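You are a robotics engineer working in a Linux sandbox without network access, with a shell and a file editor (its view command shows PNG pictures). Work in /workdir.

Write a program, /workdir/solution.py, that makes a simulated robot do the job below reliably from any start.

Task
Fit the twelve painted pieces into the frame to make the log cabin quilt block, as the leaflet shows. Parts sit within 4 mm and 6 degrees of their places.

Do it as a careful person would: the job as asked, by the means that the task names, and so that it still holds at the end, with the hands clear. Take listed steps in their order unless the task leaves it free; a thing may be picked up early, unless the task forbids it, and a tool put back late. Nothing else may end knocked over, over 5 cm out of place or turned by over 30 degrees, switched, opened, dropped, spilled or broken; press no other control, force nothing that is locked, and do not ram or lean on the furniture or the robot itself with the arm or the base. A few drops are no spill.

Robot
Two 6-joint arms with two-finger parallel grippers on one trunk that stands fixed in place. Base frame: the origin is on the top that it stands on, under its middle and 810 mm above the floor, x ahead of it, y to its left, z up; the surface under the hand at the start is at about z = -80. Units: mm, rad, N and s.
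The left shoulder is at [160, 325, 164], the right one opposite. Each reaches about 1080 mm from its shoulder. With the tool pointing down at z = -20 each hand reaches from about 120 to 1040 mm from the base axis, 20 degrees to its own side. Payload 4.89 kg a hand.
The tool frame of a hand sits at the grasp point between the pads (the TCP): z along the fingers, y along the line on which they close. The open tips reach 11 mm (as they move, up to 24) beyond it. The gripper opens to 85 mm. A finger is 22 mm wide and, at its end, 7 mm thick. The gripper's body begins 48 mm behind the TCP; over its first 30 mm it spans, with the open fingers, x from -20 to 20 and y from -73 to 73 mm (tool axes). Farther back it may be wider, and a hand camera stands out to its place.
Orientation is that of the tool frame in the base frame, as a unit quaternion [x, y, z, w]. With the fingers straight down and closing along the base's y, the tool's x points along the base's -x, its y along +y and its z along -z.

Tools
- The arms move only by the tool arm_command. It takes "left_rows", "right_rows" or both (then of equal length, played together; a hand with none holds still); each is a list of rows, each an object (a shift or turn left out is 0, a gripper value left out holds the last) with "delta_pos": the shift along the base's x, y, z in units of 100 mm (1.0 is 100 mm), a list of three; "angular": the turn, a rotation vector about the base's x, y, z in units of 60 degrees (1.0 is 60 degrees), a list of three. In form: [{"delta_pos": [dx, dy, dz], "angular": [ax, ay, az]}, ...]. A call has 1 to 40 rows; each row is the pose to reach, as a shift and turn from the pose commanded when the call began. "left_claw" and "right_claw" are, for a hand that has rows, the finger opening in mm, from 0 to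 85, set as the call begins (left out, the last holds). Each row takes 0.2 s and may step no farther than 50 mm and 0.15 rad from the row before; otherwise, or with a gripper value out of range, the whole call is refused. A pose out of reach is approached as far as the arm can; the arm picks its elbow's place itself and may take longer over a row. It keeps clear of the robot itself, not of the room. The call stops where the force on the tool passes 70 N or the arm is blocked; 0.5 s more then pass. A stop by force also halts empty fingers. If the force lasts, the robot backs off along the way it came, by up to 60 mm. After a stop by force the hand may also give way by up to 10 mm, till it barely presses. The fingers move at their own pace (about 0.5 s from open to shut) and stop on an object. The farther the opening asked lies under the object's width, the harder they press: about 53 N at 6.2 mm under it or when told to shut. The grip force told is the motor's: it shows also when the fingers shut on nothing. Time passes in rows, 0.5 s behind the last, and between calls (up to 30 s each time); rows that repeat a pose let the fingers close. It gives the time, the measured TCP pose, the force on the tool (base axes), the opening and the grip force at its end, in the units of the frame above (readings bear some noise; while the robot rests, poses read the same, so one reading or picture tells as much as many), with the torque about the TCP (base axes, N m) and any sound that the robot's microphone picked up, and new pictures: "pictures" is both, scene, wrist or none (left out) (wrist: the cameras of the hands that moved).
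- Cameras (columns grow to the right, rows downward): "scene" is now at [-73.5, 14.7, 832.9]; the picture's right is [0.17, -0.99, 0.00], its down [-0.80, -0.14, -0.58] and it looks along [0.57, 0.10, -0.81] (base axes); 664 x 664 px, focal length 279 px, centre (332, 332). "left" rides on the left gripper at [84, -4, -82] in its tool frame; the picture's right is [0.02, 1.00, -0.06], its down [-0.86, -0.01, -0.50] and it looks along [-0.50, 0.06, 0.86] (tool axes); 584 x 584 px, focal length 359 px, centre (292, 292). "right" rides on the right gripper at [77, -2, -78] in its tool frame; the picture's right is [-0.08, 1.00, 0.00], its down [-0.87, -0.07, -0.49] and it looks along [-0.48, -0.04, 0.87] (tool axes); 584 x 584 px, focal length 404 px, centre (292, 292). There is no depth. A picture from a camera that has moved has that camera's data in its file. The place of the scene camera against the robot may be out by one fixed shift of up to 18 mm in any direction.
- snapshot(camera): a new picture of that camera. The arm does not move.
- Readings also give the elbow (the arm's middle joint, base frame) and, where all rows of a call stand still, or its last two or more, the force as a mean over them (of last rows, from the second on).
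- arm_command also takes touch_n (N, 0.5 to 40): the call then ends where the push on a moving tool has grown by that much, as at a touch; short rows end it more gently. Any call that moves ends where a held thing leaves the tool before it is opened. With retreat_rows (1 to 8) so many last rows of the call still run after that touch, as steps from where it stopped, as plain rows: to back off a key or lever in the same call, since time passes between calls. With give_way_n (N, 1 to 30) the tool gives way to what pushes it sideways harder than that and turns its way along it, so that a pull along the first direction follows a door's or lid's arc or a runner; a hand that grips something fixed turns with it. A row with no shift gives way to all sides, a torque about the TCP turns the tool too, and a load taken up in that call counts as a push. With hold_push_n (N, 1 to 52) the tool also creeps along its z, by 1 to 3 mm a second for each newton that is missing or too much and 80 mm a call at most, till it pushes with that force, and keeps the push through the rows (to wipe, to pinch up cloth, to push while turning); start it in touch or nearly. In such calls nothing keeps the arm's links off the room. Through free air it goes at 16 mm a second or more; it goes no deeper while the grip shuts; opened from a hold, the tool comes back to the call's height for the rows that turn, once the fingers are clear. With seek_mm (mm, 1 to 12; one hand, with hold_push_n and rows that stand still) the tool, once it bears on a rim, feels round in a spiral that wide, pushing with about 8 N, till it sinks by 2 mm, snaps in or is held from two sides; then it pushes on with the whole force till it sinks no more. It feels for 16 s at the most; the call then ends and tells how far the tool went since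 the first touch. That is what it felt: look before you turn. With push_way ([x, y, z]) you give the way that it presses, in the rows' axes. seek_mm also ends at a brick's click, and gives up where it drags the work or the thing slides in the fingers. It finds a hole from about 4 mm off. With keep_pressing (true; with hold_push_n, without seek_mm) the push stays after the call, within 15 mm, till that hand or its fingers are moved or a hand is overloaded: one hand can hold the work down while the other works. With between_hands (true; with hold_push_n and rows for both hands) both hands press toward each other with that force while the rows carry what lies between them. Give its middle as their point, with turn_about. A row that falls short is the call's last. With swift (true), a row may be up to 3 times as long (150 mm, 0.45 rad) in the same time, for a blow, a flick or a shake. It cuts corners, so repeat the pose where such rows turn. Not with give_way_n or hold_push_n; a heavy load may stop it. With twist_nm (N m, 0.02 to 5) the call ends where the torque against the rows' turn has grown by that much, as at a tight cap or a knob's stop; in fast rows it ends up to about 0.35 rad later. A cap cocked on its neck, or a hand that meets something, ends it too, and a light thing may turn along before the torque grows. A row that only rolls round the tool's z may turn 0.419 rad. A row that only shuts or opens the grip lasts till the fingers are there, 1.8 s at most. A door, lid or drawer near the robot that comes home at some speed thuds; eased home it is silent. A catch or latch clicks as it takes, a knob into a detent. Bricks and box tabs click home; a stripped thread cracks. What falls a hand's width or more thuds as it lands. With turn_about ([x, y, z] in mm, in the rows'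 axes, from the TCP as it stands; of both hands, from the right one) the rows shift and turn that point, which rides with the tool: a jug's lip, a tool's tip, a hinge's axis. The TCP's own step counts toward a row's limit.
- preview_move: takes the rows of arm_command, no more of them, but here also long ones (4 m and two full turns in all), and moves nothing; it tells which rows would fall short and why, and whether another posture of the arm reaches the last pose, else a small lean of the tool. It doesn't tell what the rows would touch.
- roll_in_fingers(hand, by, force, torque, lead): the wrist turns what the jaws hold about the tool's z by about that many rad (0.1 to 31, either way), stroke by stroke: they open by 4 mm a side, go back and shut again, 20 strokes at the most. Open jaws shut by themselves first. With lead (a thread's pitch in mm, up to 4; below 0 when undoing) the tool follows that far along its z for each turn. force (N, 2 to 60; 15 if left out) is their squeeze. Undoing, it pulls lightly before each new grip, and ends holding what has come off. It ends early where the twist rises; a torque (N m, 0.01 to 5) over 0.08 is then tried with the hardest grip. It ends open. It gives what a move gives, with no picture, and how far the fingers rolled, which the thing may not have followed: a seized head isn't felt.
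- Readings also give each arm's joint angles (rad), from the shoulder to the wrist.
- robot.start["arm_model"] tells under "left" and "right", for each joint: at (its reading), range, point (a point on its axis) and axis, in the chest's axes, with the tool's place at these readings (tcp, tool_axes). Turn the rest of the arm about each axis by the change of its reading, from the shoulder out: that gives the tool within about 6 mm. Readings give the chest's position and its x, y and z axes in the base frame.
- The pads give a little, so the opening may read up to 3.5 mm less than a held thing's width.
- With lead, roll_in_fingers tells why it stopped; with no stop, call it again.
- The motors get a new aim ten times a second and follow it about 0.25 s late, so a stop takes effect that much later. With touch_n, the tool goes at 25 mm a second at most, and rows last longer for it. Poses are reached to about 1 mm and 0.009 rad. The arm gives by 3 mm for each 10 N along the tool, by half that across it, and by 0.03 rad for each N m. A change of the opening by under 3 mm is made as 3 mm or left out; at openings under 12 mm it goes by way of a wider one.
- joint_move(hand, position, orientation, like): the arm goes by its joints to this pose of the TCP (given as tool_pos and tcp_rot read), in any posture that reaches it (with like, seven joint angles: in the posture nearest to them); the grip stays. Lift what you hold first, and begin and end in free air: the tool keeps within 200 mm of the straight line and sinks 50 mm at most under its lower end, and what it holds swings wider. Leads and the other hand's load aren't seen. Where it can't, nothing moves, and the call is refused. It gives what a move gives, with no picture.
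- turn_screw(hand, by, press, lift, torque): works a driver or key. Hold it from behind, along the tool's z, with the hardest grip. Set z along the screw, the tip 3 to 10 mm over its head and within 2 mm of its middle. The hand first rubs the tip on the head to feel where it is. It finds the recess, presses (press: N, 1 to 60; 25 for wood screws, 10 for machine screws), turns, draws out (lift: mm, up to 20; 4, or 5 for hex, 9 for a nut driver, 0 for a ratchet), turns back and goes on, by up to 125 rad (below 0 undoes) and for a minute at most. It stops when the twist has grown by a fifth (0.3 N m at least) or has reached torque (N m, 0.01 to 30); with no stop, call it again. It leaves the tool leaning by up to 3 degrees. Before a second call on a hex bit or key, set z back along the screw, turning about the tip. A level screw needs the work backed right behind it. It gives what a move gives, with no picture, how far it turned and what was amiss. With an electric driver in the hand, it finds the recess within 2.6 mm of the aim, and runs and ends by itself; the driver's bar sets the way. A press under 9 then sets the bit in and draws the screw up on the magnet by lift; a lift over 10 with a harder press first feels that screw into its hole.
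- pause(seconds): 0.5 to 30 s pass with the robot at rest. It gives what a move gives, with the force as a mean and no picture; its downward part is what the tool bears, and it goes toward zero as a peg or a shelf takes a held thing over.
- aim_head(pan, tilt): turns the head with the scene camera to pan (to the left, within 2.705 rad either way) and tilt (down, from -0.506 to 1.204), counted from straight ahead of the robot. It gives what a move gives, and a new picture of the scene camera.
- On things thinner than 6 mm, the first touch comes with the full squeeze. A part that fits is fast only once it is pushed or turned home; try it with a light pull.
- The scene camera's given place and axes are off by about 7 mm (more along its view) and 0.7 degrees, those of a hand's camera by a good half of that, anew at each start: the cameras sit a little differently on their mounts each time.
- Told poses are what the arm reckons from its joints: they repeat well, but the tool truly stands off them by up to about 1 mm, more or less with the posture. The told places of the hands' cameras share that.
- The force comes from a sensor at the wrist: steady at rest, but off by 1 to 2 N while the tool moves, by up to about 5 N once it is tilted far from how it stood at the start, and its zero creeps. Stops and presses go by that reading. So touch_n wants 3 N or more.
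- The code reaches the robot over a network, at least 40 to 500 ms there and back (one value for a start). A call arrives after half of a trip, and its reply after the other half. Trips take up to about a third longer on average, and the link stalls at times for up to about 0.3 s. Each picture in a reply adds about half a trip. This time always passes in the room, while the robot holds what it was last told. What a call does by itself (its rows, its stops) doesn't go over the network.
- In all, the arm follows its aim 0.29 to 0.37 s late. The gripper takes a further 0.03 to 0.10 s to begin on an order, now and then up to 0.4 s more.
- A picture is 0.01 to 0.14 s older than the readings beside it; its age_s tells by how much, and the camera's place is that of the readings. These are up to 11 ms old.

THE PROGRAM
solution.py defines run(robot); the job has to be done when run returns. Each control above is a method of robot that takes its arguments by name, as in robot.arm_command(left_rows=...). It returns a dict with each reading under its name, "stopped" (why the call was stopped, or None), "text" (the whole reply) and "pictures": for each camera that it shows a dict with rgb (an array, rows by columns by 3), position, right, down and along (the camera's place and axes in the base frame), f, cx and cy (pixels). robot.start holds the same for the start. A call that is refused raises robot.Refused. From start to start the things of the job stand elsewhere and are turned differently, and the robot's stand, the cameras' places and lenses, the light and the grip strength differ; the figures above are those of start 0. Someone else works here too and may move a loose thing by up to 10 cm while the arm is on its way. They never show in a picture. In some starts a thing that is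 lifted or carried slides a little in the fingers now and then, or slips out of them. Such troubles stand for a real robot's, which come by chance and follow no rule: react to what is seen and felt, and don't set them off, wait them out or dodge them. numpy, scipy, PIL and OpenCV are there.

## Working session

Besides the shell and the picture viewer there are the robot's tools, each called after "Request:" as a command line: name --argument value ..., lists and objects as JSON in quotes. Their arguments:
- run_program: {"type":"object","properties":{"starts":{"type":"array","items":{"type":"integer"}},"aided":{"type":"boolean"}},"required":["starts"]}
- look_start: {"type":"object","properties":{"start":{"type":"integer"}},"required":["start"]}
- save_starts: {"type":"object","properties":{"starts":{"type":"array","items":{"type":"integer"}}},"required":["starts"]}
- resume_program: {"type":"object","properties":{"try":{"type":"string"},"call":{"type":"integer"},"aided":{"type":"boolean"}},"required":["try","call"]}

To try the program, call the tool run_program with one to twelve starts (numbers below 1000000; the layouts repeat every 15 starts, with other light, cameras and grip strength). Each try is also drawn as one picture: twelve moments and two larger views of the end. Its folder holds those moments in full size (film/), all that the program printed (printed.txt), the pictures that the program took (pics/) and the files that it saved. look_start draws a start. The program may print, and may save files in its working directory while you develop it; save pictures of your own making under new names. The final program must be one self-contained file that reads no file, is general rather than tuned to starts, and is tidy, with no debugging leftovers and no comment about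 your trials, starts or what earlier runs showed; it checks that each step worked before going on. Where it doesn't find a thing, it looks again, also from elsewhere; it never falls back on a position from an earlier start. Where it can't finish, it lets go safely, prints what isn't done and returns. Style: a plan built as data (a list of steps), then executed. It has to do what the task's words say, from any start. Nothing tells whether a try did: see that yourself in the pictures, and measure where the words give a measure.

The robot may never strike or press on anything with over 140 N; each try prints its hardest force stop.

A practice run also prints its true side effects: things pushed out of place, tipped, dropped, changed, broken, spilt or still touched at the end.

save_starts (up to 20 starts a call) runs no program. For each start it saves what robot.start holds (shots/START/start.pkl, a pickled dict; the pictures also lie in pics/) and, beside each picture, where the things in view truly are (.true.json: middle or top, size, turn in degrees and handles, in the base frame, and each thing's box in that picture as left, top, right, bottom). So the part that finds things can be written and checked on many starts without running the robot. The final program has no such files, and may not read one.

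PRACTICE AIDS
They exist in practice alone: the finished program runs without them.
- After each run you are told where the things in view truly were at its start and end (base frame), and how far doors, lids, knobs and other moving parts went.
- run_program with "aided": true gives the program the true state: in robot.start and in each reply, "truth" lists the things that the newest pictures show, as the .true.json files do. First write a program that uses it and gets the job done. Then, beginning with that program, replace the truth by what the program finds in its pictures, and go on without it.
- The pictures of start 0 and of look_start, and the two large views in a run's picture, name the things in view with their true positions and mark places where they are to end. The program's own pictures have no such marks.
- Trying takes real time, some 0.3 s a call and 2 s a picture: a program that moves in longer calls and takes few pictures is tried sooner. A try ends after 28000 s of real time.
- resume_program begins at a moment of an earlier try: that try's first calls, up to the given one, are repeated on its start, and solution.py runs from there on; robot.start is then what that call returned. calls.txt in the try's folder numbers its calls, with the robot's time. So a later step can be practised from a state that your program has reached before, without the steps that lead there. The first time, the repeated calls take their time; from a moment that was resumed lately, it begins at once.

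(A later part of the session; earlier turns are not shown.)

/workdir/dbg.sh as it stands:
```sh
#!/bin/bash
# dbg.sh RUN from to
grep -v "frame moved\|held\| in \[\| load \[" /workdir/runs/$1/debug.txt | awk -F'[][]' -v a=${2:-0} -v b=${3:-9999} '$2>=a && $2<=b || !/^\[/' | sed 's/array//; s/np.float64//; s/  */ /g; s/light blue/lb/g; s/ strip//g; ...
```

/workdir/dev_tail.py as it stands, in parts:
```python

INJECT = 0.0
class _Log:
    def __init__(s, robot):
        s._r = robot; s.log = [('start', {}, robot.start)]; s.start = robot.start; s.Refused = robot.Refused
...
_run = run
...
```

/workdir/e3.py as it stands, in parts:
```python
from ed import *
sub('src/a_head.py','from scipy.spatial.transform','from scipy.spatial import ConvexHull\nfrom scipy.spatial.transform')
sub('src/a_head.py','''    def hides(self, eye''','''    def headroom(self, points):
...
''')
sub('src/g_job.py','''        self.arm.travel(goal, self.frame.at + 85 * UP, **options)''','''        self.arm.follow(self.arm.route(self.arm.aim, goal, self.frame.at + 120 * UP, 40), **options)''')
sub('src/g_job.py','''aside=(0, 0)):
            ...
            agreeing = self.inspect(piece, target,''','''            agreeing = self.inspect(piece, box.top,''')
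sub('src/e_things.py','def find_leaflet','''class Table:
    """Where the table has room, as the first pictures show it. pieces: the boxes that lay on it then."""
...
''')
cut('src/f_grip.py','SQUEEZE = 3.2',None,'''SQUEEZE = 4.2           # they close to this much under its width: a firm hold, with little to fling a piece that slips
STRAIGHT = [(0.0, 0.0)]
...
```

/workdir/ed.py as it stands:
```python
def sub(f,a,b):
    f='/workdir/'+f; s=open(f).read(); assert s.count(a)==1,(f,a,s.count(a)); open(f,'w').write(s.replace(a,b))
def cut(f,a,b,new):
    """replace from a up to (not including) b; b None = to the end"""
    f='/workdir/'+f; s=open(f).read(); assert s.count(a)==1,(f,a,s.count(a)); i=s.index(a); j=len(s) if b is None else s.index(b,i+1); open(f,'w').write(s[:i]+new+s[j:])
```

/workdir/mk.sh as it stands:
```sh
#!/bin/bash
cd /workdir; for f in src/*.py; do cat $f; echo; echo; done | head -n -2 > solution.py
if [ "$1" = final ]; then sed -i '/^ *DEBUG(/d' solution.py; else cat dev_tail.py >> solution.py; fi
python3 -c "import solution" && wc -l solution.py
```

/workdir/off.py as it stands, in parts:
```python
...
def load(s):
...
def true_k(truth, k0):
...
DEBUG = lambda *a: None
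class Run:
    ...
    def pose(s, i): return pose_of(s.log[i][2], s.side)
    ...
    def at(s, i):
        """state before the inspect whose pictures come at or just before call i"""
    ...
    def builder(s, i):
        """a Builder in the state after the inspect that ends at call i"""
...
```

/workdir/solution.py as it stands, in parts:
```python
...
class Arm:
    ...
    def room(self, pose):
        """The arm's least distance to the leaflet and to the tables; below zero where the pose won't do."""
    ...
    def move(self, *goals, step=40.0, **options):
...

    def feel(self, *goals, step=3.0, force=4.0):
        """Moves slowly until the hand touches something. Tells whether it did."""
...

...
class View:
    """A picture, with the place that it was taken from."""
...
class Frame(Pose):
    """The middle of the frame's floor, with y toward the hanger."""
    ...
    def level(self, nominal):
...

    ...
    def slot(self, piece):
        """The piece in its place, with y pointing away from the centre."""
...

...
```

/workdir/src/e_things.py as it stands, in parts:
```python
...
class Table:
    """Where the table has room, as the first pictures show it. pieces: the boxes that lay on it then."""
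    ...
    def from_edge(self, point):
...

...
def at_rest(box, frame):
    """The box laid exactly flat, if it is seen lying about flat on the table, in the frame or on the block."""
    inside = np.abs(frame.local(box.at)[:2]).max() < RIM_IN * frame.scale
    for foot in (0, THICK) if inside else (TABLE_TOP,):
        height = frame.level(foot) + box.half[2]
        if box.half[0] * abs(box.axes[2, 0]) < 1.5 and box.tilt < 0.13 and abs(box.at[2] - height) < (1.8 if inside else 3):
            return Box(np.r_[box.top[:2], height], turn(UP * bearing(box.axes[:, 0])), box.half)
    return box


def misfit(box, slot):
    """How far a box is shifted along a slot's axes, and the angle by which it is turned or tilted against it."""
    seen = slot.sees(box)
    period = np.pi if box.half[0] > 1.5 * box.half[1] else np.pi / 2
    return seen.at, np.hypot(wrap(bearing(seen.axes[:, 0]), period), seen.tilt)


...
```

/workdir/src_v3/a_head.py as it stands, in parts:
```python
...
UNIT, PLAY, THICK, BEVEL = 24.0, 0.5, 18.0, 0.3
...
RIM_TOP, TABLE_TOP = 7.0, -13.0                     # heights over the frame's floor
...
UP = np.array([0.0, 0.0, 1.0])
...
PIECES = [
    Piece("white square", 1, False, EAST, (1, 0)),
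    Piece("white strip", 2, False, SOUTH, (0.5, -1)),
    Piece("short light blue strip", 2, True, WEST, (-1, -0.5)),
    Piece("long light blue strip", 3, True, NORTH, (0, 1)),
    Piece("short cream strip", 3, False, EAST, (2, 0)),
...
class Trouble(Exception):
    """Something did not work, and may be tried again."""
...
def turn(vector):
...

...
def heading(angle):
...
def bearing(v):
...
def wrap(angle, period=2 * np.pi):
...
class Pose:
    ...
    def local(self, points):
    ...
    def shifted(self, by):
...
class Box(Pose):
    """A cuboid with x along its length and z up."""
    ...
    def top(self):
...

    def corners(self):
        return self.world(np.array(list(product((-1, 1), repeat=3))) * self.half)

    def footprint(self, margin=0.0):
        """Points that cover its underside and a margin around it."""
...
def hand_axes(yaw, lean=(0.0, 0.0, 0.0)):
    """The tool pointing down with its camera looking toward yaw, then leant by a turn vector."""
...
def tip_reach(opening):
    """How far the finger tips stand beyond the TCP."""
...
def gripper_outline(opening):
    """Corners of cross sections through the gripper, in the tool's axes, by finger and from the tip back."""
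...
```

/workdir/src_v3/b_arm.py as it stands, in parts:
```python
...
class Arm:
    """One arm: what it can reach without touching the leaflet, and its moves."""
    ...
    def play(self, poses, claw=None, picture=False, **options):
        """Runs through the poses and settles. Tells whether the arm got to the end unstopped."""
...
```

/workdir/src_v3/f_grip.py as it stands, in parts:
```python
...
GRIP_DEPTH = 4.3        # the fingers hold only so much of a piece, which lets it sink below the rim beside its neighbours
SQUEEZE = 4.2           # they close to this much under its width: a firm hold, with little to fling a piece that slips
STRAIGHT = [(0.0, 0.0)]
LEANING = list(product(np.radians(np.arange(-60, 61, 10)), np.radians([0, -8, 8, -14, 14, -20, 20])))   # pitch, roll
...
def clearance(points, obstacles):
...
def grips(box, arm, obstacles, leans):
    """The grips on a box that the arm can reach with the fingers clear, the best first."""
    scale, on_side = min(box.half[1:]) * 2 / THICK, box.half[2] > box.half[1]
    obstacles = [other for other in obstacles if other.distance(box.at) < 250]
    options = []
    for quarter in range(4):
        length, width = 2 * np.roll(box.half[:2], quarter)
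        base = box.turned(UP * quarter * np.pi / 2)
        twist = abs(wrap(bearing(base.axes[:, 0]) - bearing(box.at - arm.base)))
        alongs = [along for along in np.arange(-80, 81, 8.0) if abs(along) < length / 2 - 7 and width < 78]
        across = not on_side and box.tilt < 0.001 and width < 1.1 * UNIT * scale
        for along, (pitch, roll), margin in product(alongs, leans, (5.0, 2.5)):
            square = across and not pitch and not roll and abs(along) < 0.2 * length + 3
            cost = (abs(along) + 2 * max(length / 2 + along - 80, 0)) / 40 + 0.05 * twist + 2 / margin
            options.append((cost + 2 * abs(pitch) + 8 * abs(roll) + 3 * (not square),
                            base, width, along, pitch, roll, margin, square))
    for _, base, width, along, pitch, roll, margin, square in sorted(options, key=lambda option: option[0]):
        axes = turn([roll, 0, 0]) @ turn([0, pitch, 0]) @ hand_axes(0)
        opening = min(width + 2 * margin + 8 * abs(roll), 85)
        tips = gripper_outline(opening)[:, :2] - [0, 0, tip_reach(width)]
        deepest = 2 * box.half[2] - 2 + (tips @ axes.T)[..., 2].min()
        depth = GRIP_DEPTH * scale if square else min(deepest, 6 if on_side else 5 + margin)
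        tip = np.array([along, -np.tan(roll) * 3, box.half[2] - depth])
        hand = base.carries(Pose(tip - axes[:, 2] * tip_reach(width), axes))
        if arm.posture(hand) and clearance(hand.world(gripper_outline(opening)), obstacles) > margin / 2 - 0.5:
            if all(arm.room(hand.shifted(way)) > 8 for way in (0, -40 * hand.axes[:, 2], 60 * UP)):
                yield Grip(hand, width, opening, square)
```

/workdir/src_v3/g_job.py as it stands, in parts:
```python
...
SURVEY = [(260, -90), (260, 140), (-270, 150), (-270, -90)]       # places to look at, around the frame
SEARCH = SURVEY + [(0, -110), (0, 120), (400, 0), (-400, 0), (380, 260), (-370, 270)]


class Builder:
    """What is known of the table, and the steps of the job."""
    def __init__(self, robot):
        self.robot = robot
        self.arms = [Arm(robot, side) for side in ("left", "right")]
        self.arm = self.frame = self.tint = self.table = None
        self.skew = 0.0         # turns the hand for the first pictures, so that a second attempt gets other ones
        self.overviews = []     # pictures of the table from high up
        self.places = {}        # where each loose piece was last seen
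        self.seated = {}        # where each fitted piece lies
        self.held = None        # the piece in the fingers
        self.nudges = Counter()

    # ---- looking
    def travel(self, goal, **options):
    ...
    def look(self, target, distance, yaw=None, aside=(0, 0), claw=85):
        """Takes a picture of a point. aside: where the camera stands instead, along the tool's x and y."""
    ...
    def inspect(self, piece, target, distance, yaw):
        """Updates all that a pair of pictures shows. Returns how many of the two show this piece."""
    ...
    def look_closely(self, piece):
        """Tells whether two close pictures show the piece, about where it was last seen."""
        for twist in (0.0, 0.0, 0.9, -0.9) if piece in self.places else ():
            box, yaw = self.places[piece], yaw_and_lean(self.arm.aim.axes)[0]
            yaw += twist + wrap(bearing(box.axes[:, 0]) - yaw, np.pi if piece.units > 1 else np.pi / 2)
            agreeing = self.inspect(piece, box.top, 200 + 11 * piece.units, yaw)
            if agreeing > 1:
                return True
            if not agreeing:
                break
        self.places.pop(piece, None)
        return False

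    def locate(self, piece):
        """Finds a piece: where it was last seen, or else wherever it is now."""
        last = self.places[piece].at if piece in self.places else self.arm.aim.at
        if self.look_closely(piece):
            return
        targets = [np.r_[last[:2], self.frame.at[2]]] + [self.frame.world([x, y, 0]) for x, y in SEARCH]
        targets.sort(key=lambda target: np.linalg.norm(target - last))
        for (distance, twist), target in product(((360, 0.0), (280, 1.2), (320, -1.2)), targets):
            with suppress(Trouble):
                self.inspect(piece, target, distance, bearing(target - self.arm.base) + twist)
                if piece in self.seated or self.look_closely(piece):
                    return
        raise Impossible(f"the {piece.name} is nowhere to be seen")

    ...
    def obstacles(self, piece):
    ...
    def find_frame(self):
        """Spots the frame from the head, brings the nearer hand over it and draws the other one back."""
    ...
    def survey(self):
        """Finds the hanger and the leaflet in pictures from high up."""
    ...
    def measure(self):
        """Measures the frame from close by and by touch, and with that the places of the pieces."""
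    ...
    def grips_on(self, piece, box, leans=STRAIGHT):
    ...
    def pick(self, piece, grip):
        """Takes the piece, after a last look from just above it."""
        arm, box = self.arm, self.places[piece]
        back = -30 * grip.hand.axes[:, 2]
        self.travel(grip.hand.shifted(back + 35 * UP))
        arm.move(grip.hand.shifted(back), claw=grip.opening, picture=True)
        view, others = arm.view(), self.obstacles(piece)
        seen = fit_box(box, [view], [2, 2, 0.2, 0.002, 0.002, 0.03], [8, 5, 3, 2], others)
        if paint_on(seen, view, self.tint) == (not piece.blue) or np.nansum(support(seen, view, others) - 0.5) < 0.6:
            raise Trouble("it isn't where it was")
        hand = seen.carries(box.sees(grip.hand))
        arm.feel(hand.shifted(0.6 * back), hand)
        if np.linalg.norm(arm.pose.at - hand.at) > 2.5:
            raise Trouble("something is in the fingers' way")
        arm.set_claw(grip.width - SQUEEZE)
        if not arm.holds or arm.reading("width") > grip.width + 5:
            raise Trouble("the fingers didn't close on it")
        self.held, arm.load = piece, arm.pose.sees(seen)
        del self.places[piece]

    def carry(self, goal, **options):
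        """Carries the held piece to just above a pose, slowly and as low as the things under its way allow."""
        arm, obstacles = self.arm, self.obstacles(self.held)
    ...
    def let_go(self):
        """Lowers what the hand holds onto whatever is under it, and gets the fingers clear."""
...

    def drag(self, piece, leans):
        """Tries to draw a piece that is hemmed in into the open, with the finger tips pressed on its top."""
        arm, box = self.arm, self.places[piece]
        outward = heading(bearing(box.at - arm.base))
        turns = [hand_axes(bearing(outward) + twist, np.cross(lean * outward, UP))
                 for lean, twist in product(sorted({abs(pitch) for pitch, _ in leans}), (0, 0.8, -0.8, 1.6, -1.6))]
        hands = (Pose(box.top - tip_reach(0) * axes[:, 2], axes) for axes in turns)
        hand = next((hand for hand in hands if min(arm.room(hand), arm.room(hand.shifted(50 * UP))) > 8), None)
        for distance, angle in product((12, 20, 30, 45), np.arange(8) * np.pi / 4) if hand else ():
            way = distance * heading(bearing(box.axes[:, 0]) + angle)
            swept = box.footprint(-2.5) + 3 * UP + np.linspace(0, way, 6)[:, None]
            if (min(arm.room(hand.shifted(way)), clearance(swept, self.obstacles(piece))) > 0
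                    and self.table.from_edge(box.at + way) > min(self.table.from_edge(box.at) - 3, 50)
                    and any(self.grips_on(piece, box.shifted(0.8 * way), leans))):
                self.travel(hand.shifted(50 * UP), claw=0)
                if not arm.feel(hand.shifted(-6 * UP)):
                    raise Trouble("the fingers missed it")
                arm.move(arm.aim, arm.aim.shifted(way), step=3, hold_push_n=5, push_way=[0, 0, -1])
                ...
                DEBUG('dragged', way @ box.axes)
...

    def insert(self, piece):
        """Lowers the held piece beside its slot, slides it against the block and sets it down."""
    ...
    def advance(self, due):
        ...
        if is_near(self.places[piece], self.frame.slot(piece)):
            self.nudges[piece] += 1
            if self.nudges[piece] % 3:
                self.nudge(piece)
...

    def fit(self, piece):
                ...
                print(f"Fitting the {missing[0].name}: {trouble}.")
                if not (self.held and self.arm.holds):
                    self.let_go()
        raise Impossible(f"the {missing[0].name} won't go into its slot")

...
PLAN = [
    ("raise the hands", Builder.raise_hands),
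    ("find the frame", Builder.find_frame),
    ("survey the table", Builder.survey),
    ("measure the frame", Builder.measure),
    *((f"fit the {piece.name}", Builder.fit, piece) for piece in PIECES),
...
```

View /workdir/v/a.png

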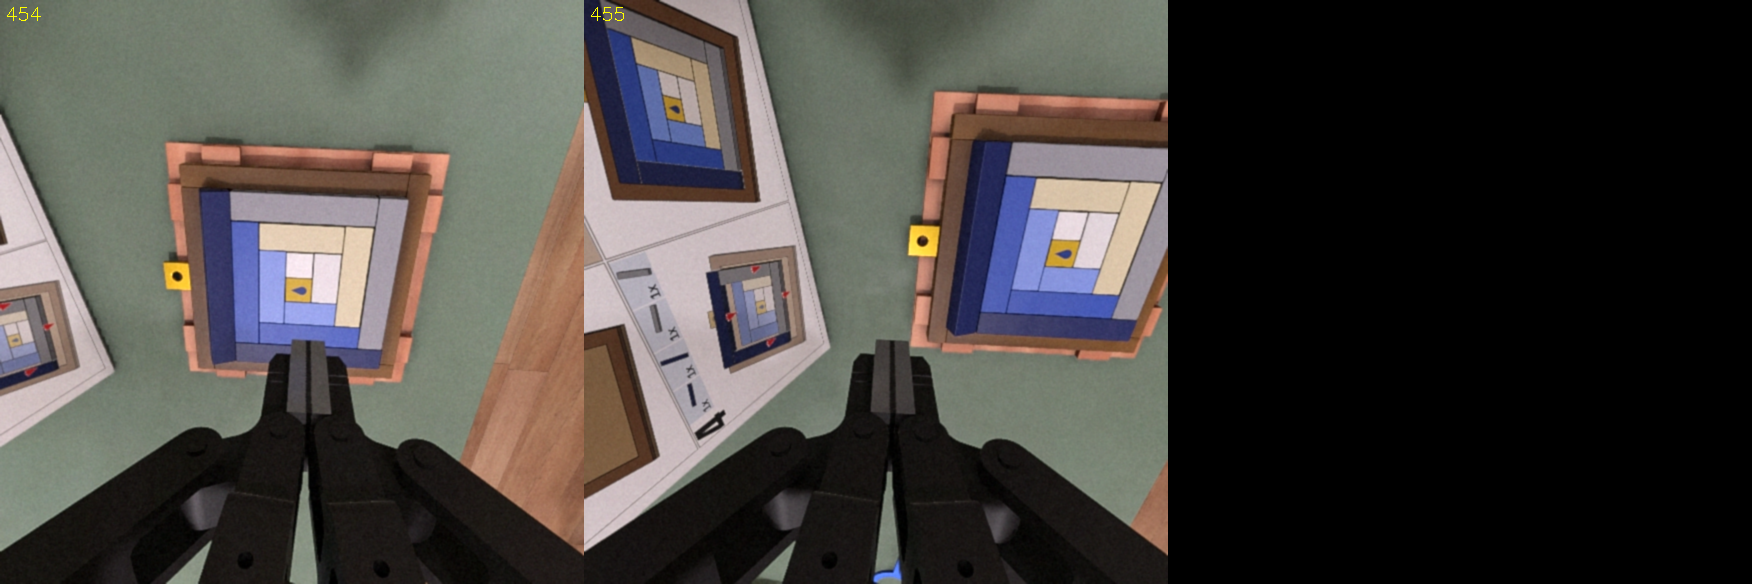

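```bash
cd /workdir && python3 - <<'E'
from ed import *
cut('src/g_job.py','    def drag(self','    def insert(self','''    def drags(self, piece, leans):
        """The ways to draw a piece to where it can be gripped, as (hand, shift). One that leans rides up on its prop."""
        arm, box = self.arm, self.places[piece]
        outward = heading(bearing(box.at - arm.base))
        turns = [hand_axes(bearing(outward) + twist, np.cross(lean * outward, UP))
                 for lean, twist in product(sorted({abs(pitch) for pitch, _ in leans}), (0, 0.8, -0.8, 1.6, -1.6))]
        hands = (Pose(box.top - tip_reach(0) * axes[:, 2], axes) for axes in turns)
        hand = next((hand for hand in hands if min(arm.room(hand), arm.room(hand.shifted(50 * UP))) > 8), None)
        ways = [heading(bearing(box.axes[:, 0]) + angle) for angle in np.arange(8) * np.pi / 4]
        ways.sort(key=lambda way: way @ box.axes[:, 2])
        for distance, way in product((14, 20, 30, 45), ways if hand else ()):
            drawn = box.flat_on(box.footprint()[:, 2].max()) if way @ box.axes[:, 2] < -0.2 else box
            shift = distance * way
            swept = drawn.footprint(-2.5) + 3 * UP + np.linspace(0, shift, 6)[:, None]
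            if (min(arm.room(hand.shifted(shift)), clearance(swept, self.obstacles(piece))) > 0
                    and self.table.from_edge(box.at + shift) > min(self.table.from_edge(box.at) - 3, 50)
                    and any(self.grips_on(piece, drawn.shifted(0.8 * shift), leans))):
                yield hand, shift

    def drag(self, piece, leans):
        """Tries to draw a piece that is hemmed in into the open, with the finger tips pressed on its top."""
        arm = self.arm
        drags = list(islice(self.drags(piece, leans), 1 + self.tried["drag", piece]))
        if not drags:
            return False
        hand, shift = drags[self.tried["drag", piece] % len(drags)]
        self.tried["drag", piece] += 1
        self.travel(hand.shifted(50 * UP), claw=0)
        if not arm.feel(hand.shifted(-6 * UP)):
            raise Trouble("the fingers missed it")
        arm.move(arm.aim, arm.aim.shifted(shift), step=3, hold_push_n=5, push_way=[0, 0, -1])
        arm.move(arm.pose.shifted(50 * UP), step=15)
        DEBUG('dragged', shift @ self.frame.slot(piece).axes)
        self.places[piece] = self.places[piece].shifted(shift)
        return True

''')
sub('src/g_job.py',"        self.nudges = Counter()\n","        self.tried = Counter()  # how often a piece was nudged or dragged since the hand last took one\n")
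sub('src/g_job.py','''            self.nudges[piece] += 1
            if self.nudges[piece] % 3:''','''            self.tried["nudge", piece] += 1
            if self.tried["nudge", piece] % 3:''')
sub('src/g_job.py','''        del self.places[piece]

    def carry''','''        del self.places[piece]
        self.tried.clear()

    def carry''')
sub('src/a_head.py','''    def corners(self):''','''    def flat_on(self, level):
        """Laid flat on a surface at this height."""
        return Box(np.r_[self.top[:2], level + self.half[2]], turn(UP * bearing(self.axes[:, 0])), self.half)

    def corners(self):''')
cut('src/e_things.py','''    for foot in (0, THICK) if inside''','def misfit','''    level = box.half[0] * abs(box.axes[2, 0]) < 1.5 and box.tilt < 0.13
    for foot in (0, THICK) if inside else (TABLE_TOP,):
        flat = box.flat_on(frame.level(foot))
        if level and abs(box.at[2] - flat.at[2]) < (1.8 if inside else 3):
            return flat
    return box


''')
cut('src/g_job.py','''        targets.sort(key''','''            with suppress(Trouble):
                self.inspect(piece, target''','''        looks = [(np.linalg.norm(target - last) + 170 * rank, target, *angle)
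                 for target in targets for rank, angle in enumerate(ANGLES)]
        for _, target, distance, twist in sorted(looks, key=lambda look: look[0]):
''')
sub('src/g_job.py','''(380, 260), (-370, 270)]
''','''(380, 260), (-370, 270)]
ANGLES = [(360, 0.0), (240, 1.2), (240, -1.2), (300, 0.6)]        # distances and turns of the hand to search with
''')
cut('src/f_grip.py','''        for along, (pitch, roll), margin in''','''        hand = base.carries''','''        for along, (pitch, roll), (margin, depth) in product(alongs, leans, HOLDS):
            square = across and not pitch and not roll and abs(along) < 0.2 * length + 3
            cost = (abs(along) + 2 * max(length / 2 + along - 80, 0)) / 40 + 0.05 * twist - depth / 6
            depth = scale * (GRIP_DEPTH if square else min(depth, 6) if on_side else depth)
            options.append((cost + 2 * abs(pitch) + 8 * abs(roll) + 3 * (not square),
                            base, width, along, pitch, roll, margin, depth, square))
    for _, base, width, along, pitch, roll, margin, depth, square in sorted(options, key=lambda option: option[0]):
        axes = turn([roll, 0, 0]) @ turn([0, pitch, 0]) @ hand_axes(0)
        opening = min(width + 2 * margin + 8 * abs(roll), 85)
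        tips = gripper_outline(opening)[:, :2] - [0, 0, tip_reach(width)]
        deepest = 2 * box.half[2] - 2 + (tips @ axes.T)[..., 2].min()
        tip = np.array([along, -np.tan(roll) * 3, box.half[2] - min(depth, deepest)])
''')
sub('src/f_grip.py','''STRAIGHT = [''','''HOLDS = [(5.0, 10.0), (2.5, 7.5), (2.0, GRIP_DEPTH)]        # room beside the pads, and the depth of other grips
STRAIGHT = [''')
sub('dev_tail.py','''    try:
        _run(r)
''','''    if RESUME:
        d = '/workdir/runs/' + RESUME[0]; H = pickle.load(open(d + '/state.pkl', 'rb'))['history']; st = H[min(k for k in H if k > RESUME[1])]
        log = pickle.load(open(d + '/log.pkl', 'rb')); side = st['side']
        def restore(b):
            b.arm = b.arms[side == 'right']; b.arm.mount = st['mount']; b.arm.leaflet = Box(*st['leaflet']); b.frame = Frame(*st['frame']); b.tint = st['tint']
            b.seated = {PIECES[i]: Box(*x) for i, x in st['seated'].items()}; b.places = {PIECES[i]: Box(*x) for i, x in st['places'].items()}
            vs = [View(dict(q['pictures'][side], rgb=cv2.imdecode(q['pictures'][side]['png'], 1)), b.arm.mount, Pose(np.array(q[side + '_tool_pos']), Rotation.from_quat(q[side + '_tcp_rot']).as_matrix()), q[side + '_width']) for n, k, q in log[1:20] if side in q['pictures']][1:8]
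            b.table = Table(b.frame, vs, b.tint, [Box(*x) for x in H[min(H)]['places'].values()])
        r.start = {**log[0][2], **r.start}
        PLAN[:4] = [('restore', restore)]
    try:
        _run(r)
''')
sub('dev_tail.py','INJECT = 0.0\n','INJECT = 0.0\nRESUME = None\n')
E
cat > t35.py <<'E'
from off import *
R=Run('017_start18')
for i in (383,455):
    b=R.builder(i); p=R.piece; box=b.places[p]; slot=b.frame.slot(p)
    print(len(list(b.grips_on(p,box))),[(s@slot.axes).round() for h,s in b.drags(p,STRAIGHT)])
E
python3 t35.py; ./mk.sh; sed -i "s/^RESUME = None/RESUME = ('017_start18', 455)/" solution.py; sed -n '450,458p' runs/017_start18/calls.txt | cut -c1-150
```

```text
0 [array([ 0., 14.,  0.]), array([10., 10.,  0.]), array([-10.,  10.,   0.]), array([ 0., 20.,  0.]), array([14., 14.,  0.]), array([-14.,  14.,   0.]), array([ 0., 30.,  0.]), array([21., 21.,  0.]), array([-21.,  21.,   0.]), array([ 0., 45.,  0.]), array([32., 32.,  0.]), array([-32.,  32.,   0.])]
0 [array([ 0., 14.,  0.]), array([10., 10.,  0.]), array([-10.,  10.,   0.]), array([ 0., 20.,  0.]), array([14., 14.,  0.]), array([-14.,  14.,   0.]), array([ 0., 30.,  0.]), array([21., 21.,  0.]), array([-21.,  21.,   0.]), array([ 0., 45.,  0.]), array([32., 32.,  0.]), array([-32.,  32.,   0.])]
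1636 solution.py
450 1320.5 s arm_command
451 1325.0 s arm_command
452 1327.3 s arm_command
453 1329.2 s arm_command
454 1331.1 s arm_command
455 1333.1 s arm_command
456 1342.9 s arm_command
457 1344.9 s arm_command
458 1351.9 s arm_command
```

Request:
resume_program --try "017_start18" --call 455 --aided true

```text
start 18: the program ran to its end; ended at 1431 s after 37 calls; force stops 0; side effects: none; picture: runs/018_start18/film.png
truly, at the start (base frame, mm): painted square middle [603.0, -252.0, -66.0], turned 87.0 degrees; painted strip middle [543.0, -401.0, -66.0], turned -164.0 degrees; painted strip middle [902.0, -192.0, -66.0], turned -112.0 degrees; painted strip middle [526.0, -253.0, -66.0], turned 178.0 degrees; painted strip middle [969.0, -284.0, -66.0], turned 167.0 degrees; painted strip middle [966.0, -449.0, -66.0], turned -55.0 degrees; painted strip middle [538.0, -117.0, -66.0], turned -12.0 degrees; painted strip middle [1019.0, -352.0, -66.0], turned 174.0 degrees; painted strip middle [846.0, -95.0, -66.0], turned 11.0 degrees; painted strip middle [454.0, -209.0, -66.0], turned 4.0 degrees; painted strip middle [553.0, -329.0, -66.0], turned -151.0 degrees; painted strip middle [1025.0, -177.0, -66.0], turned 153.0 degrees; block leaflet middle [675.0, -580.0, 61.0], turned -169.0 degrees; block frame middle [749.0, -267.0, -58.0], turned -179.0 degrees
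truly, at the end (base frame, mm): painted square middle [726.0, -254.0, -54.0], turned -89.0 degrees; painted strip middle [737.0, -232.0, -54.0], turned -179.0 degrees; painted strip middle [770.0, -242.0, -54.0], turned -89.0 degrees; painted strip middle [748.0, -276.0, -54.0], turned -179.0 degrees; painted strip middle [703.0, -254.0, -54.0], turned 91.0 degrees; painted strip middle [736.0, -209.0, -54.0], turned 0.0 degrees; painted strip middle [792.0, -241.0, -54.0], turned -89.0 degrees; painted strip middle [748.0, -298.0, -54.0], turned -179.0 degrees; painted strip middle [681.0, -254.0, -54.0], turned -89.0 degrees; painted strip middle [735.0, -186.0, -54.0], turned 1.0 degrees; painted strip middle [814.0, -241.0, -54.0], turned -89.0 degrees; painted strip middle [749.0, -320.0, -54.0], turned 1.0 degrees; block frame middle [748.0, -266.0, -58.0], turned -179.0 degrees; block leaflet middle [675.0, -580.0, 61.0], turned -169.0 degrees
[36] The block is complete.
```

```bash
cd /workdir && ./dbg.sh 018_start18
```

```text
[2] long navy [1.22 0.93 4.32] 0.337 19.3 ['long navy']
[6] dragged [ 0.03 14. 0. ]
[8] long navy [ 1.28 11.48 8.95] 0.091 5.2 ['long navy']
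[18] long navy [ 2.52 92.71 -12.1 ] 0.003
[27] end [ 1.55 -2.66 6.78] [0.3, -0.3, 0.1]
[29] down [ 1.25 -2.68 3.78] [-0.3, -0.9, 1.1] tip 0.2
[33] long navy [ 0.68 -0.53 0. ] 0.003
[36] ** The block is complete.
[37] ** RESULT 12 mm [0.5 0.5 0.7 0.7 0.9 0.7 1.3 1.2 1.1 1.5 1.3 1.1] deg 0.9 tilts [0, 180] cpu 17 t 1430.8
```

View /workdir/runs/018_start18/film.png

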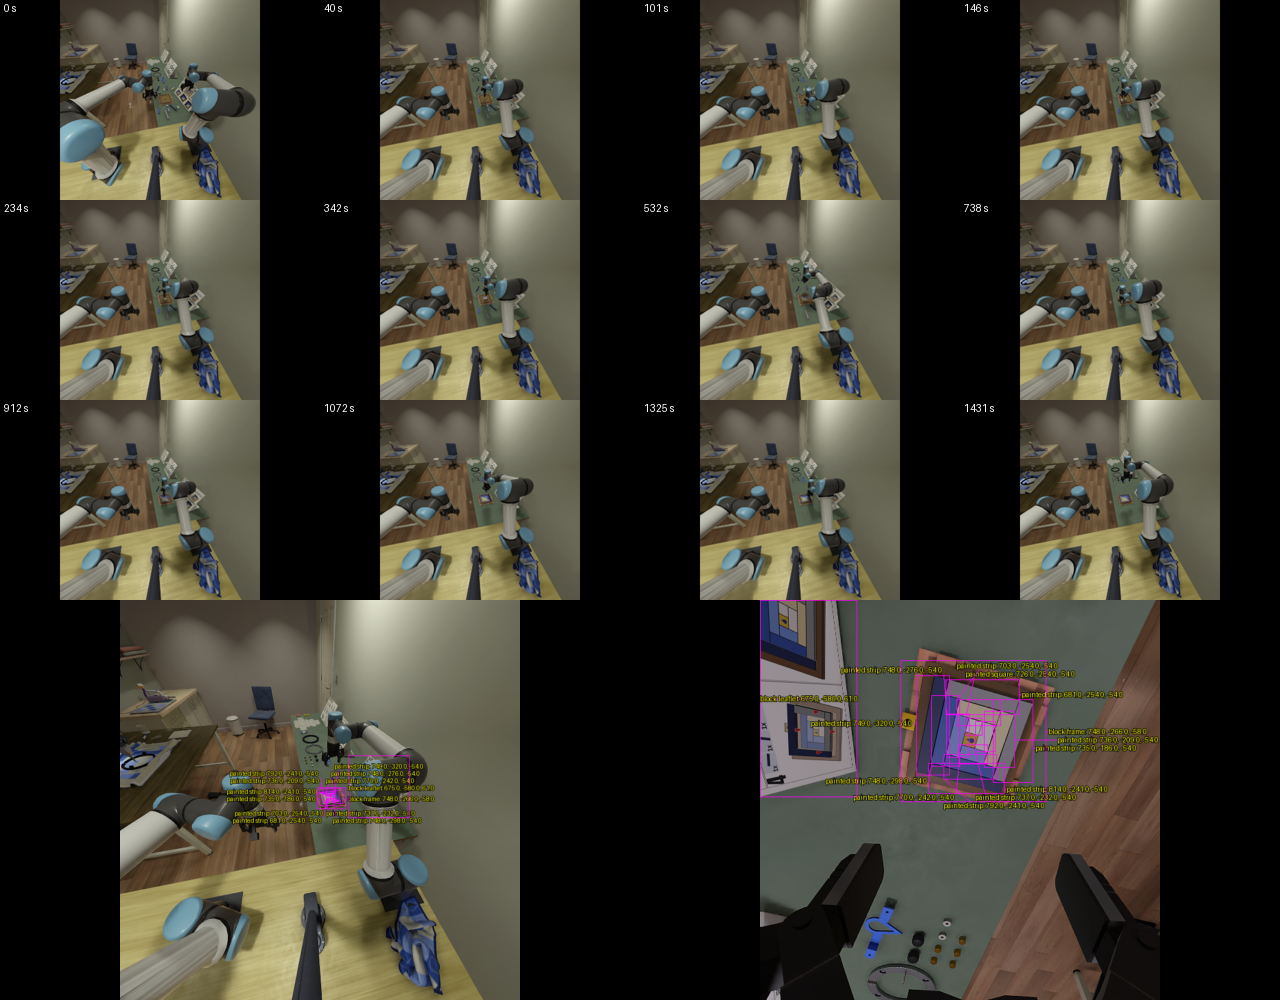

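```bash
cd /workdir && python3 - <<'E'
from ed import *
sub('src/g_job.py',"            yaw += twist + wrap(","            yaw += self.skew + twist + wrap(")
sub('src/g_job.py','''                if not (self.held and self.arm.holds):
                    self.let_go()''','''                self.skew = wrap(self.skew + 0.5, 1.5)
                if not (self.held and self.arm.holds):
                    self.let_go()''')
sub('src/g_job.py',"# turns the hand for the first pictures, so that a second attempt gets other ones","# turns the hand for its pictures, so that a new attempt gets other ones")
E
cat > t36.py <<'E'
from off import *
import multiprocessing as mp
cv2.setNumThreads(1)
def one(d):
    R=Run(d)
    class Rb:
        start=R.log[0][2]; Refused=KeyError; i=0
        def arm_command(s,**k):
            want=('pic' if k['pictures']!='none' else 'touch' if 'touch_n' in k else None)
            if want:
                s.i+=1
                while not (R.log[s.i][2]['pictures'] if want=='pic' else 'touch_n' in R.log[s.i][1]): s.i+=1
            r=dict(R.log[s.i][2]); r['pictures']={c:dict(p,rgb=cv2.imdecode(p['png'],1)) for c,p in r['pictures'].items() if want}
            return r
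    Arm.follow=lambda s,poses,**o: s.play(poses[-1:],**o)
    b=Builder(Rb()); b.find_frame(); b.survey(); b.measure()
    H=pickle.load(open(R.dir+'/state.pkl','rb'))['history']; old=Frame(*H[min(H)]['frame'])
    T={(t['name'],tuple(t['centre'])):t for n,k,r in R.log[:15] for t in r.get('truth') or []}
    k,dk=true_k(list(T.values()),old.scale)
    tf=[t for t in T.values() if t['name']=='block frame'][0]
    return d,old.local(b.frame.at),np.array([old.scale-k,b.frame.scale-k,dk])*100,old.local(np.array(tf['centre']))-np.array([0,13,5])*k,len(H[min(H)]['places']),len(b.places)
if __name__=='__main__':
    with mp.Pool(2) as P:
        for r in P.map(one,[os.path.basename(d) for d in sorted(glob.glob('runs/01[47]*'))],1): print(*r)
E
time python3 t36.py
```

```text
multiprocessing.pool.RemoteTraceback: 
"""
Traceback (most recent call last):
  File "/workdir/t36.py", line 16, in one
    b=Builder(Rb()); b.find_frame(); b.survey(); b.measure()
                                     ~~~~~~~~^^
  File "/workdir/src/g_job.py", line 153, in survey
    raise Trouble("the centre square doesn't show")
off.Trouble: the centre square doesn't show
"""

The above exception was the direct cause of the following exception:

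Traceback (most recent call last):
  File "/workdir/t36.py", line 24, in <module>
    for r in P.map(one,[os.path.basename(d) for d in sorted(glob.glob('runs/01[47]*'))],1): print(*r)
             ~~~~~^^^^^^^^^^^^^^^^^^^^^^^^^^^^^^^^^^^^^^^^^^^^^^^^^^^^^^^^^^^^^^^^^^^^^^^^
off.Trouble: the centre square doesn't show

real	2m0.665s
user	3m35.047s
sys	0m2.503s
```

```bash
cd /workdir && grep -l "Trying to" runs/01*/debug.txt; grep "Trying to" runs/01*/debug.txt | head; python3 - <<'E'
from ed import *
sub('t36.py',"    b=Builder(Rb()); b.find_frame(); b.survey(); b.measure()\n","    b=Builder(Rb())\n    try: b.find_frame(); b.survey(); b.measure()\n    except Trouble as e: return d,e,R.pics[:12],b.frame.at,R.frame.at\n")
E
time python3 t36.py
```

```text
014_start15 [  0.01  -0.06 -16.3 ] [-0.09 -0.07  0.06] [-0.27  0.01 -0.93] 12 10
014_start21 [  0.09   0.13 -16.44] [0.05 0.83 0.1 ] [ 0.04  1.34 -0.46] 12 12
014_start22 [  0.01   0.01 -17.51] [-0.11 -0.05  0.08] [0.66 0.63 0.32] 12 10
014_start24 [ -0.09  -0.01 -14.77] [ 0.01 -0.16  0.08] [ 0.01 -0.4  -0.76] 12 12
014_start27 [  0.     0.15 -18.08] [-0.03  0.4   0.08] [ 0.58  0.37 -0.91] 12 12
014_start28 the centre square doesn't show [0, 4, 5, 7, 8, 9, 10, 11, 12, 14, 18, 19] [ 616.   -225.    -62.82] [ 616.23 -224.84  -61.74]
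017_start16 [0.01 0.12 0.01] [0.32 0.26 0.04] [ 1.28 -0.37 -0.27] 12 12
017_start17 [0.   0.01 0.02] [-0.07 -0.16  0.13] [-0.27  0.57 -0.28] 12 12
017_start18 [-0.02  0.02  0.  ] [-0.05 -0.07  0.11] [-0.05  0.18 -0.  ] 12 12
017_start19 [ 0.03 -0.    0.  ] [-0.05 -0.07  0.02] [-0.06 -0.59 -0.13] 12 12
017_start23 [-0.02  0.02  0.01] [-0.05 -0.09  0.08] [ 0.27 -0.26 -0.45] 12 12
017_start25 [-0.02  0.02  0.02] [-0.18 -0.29  0.11] [-0.62  0.78  0.18] 12 12
017_start26 [-0.02 -0.01  0.  ] [0.04 0.01 0.09] [-0.4   0.01 -0.6 ] 12 12
017_start29 [-0.05  0.02  0.02] [ 0.04 -0.07  0.17] [-0.29  0.54 -1.34] 12 12
real	2m1.430s
user	3m37.750s
sys	0m2.049s
```

```bash
cd /workdir && ./mk.sh
```

```text
1637 solution.py
```

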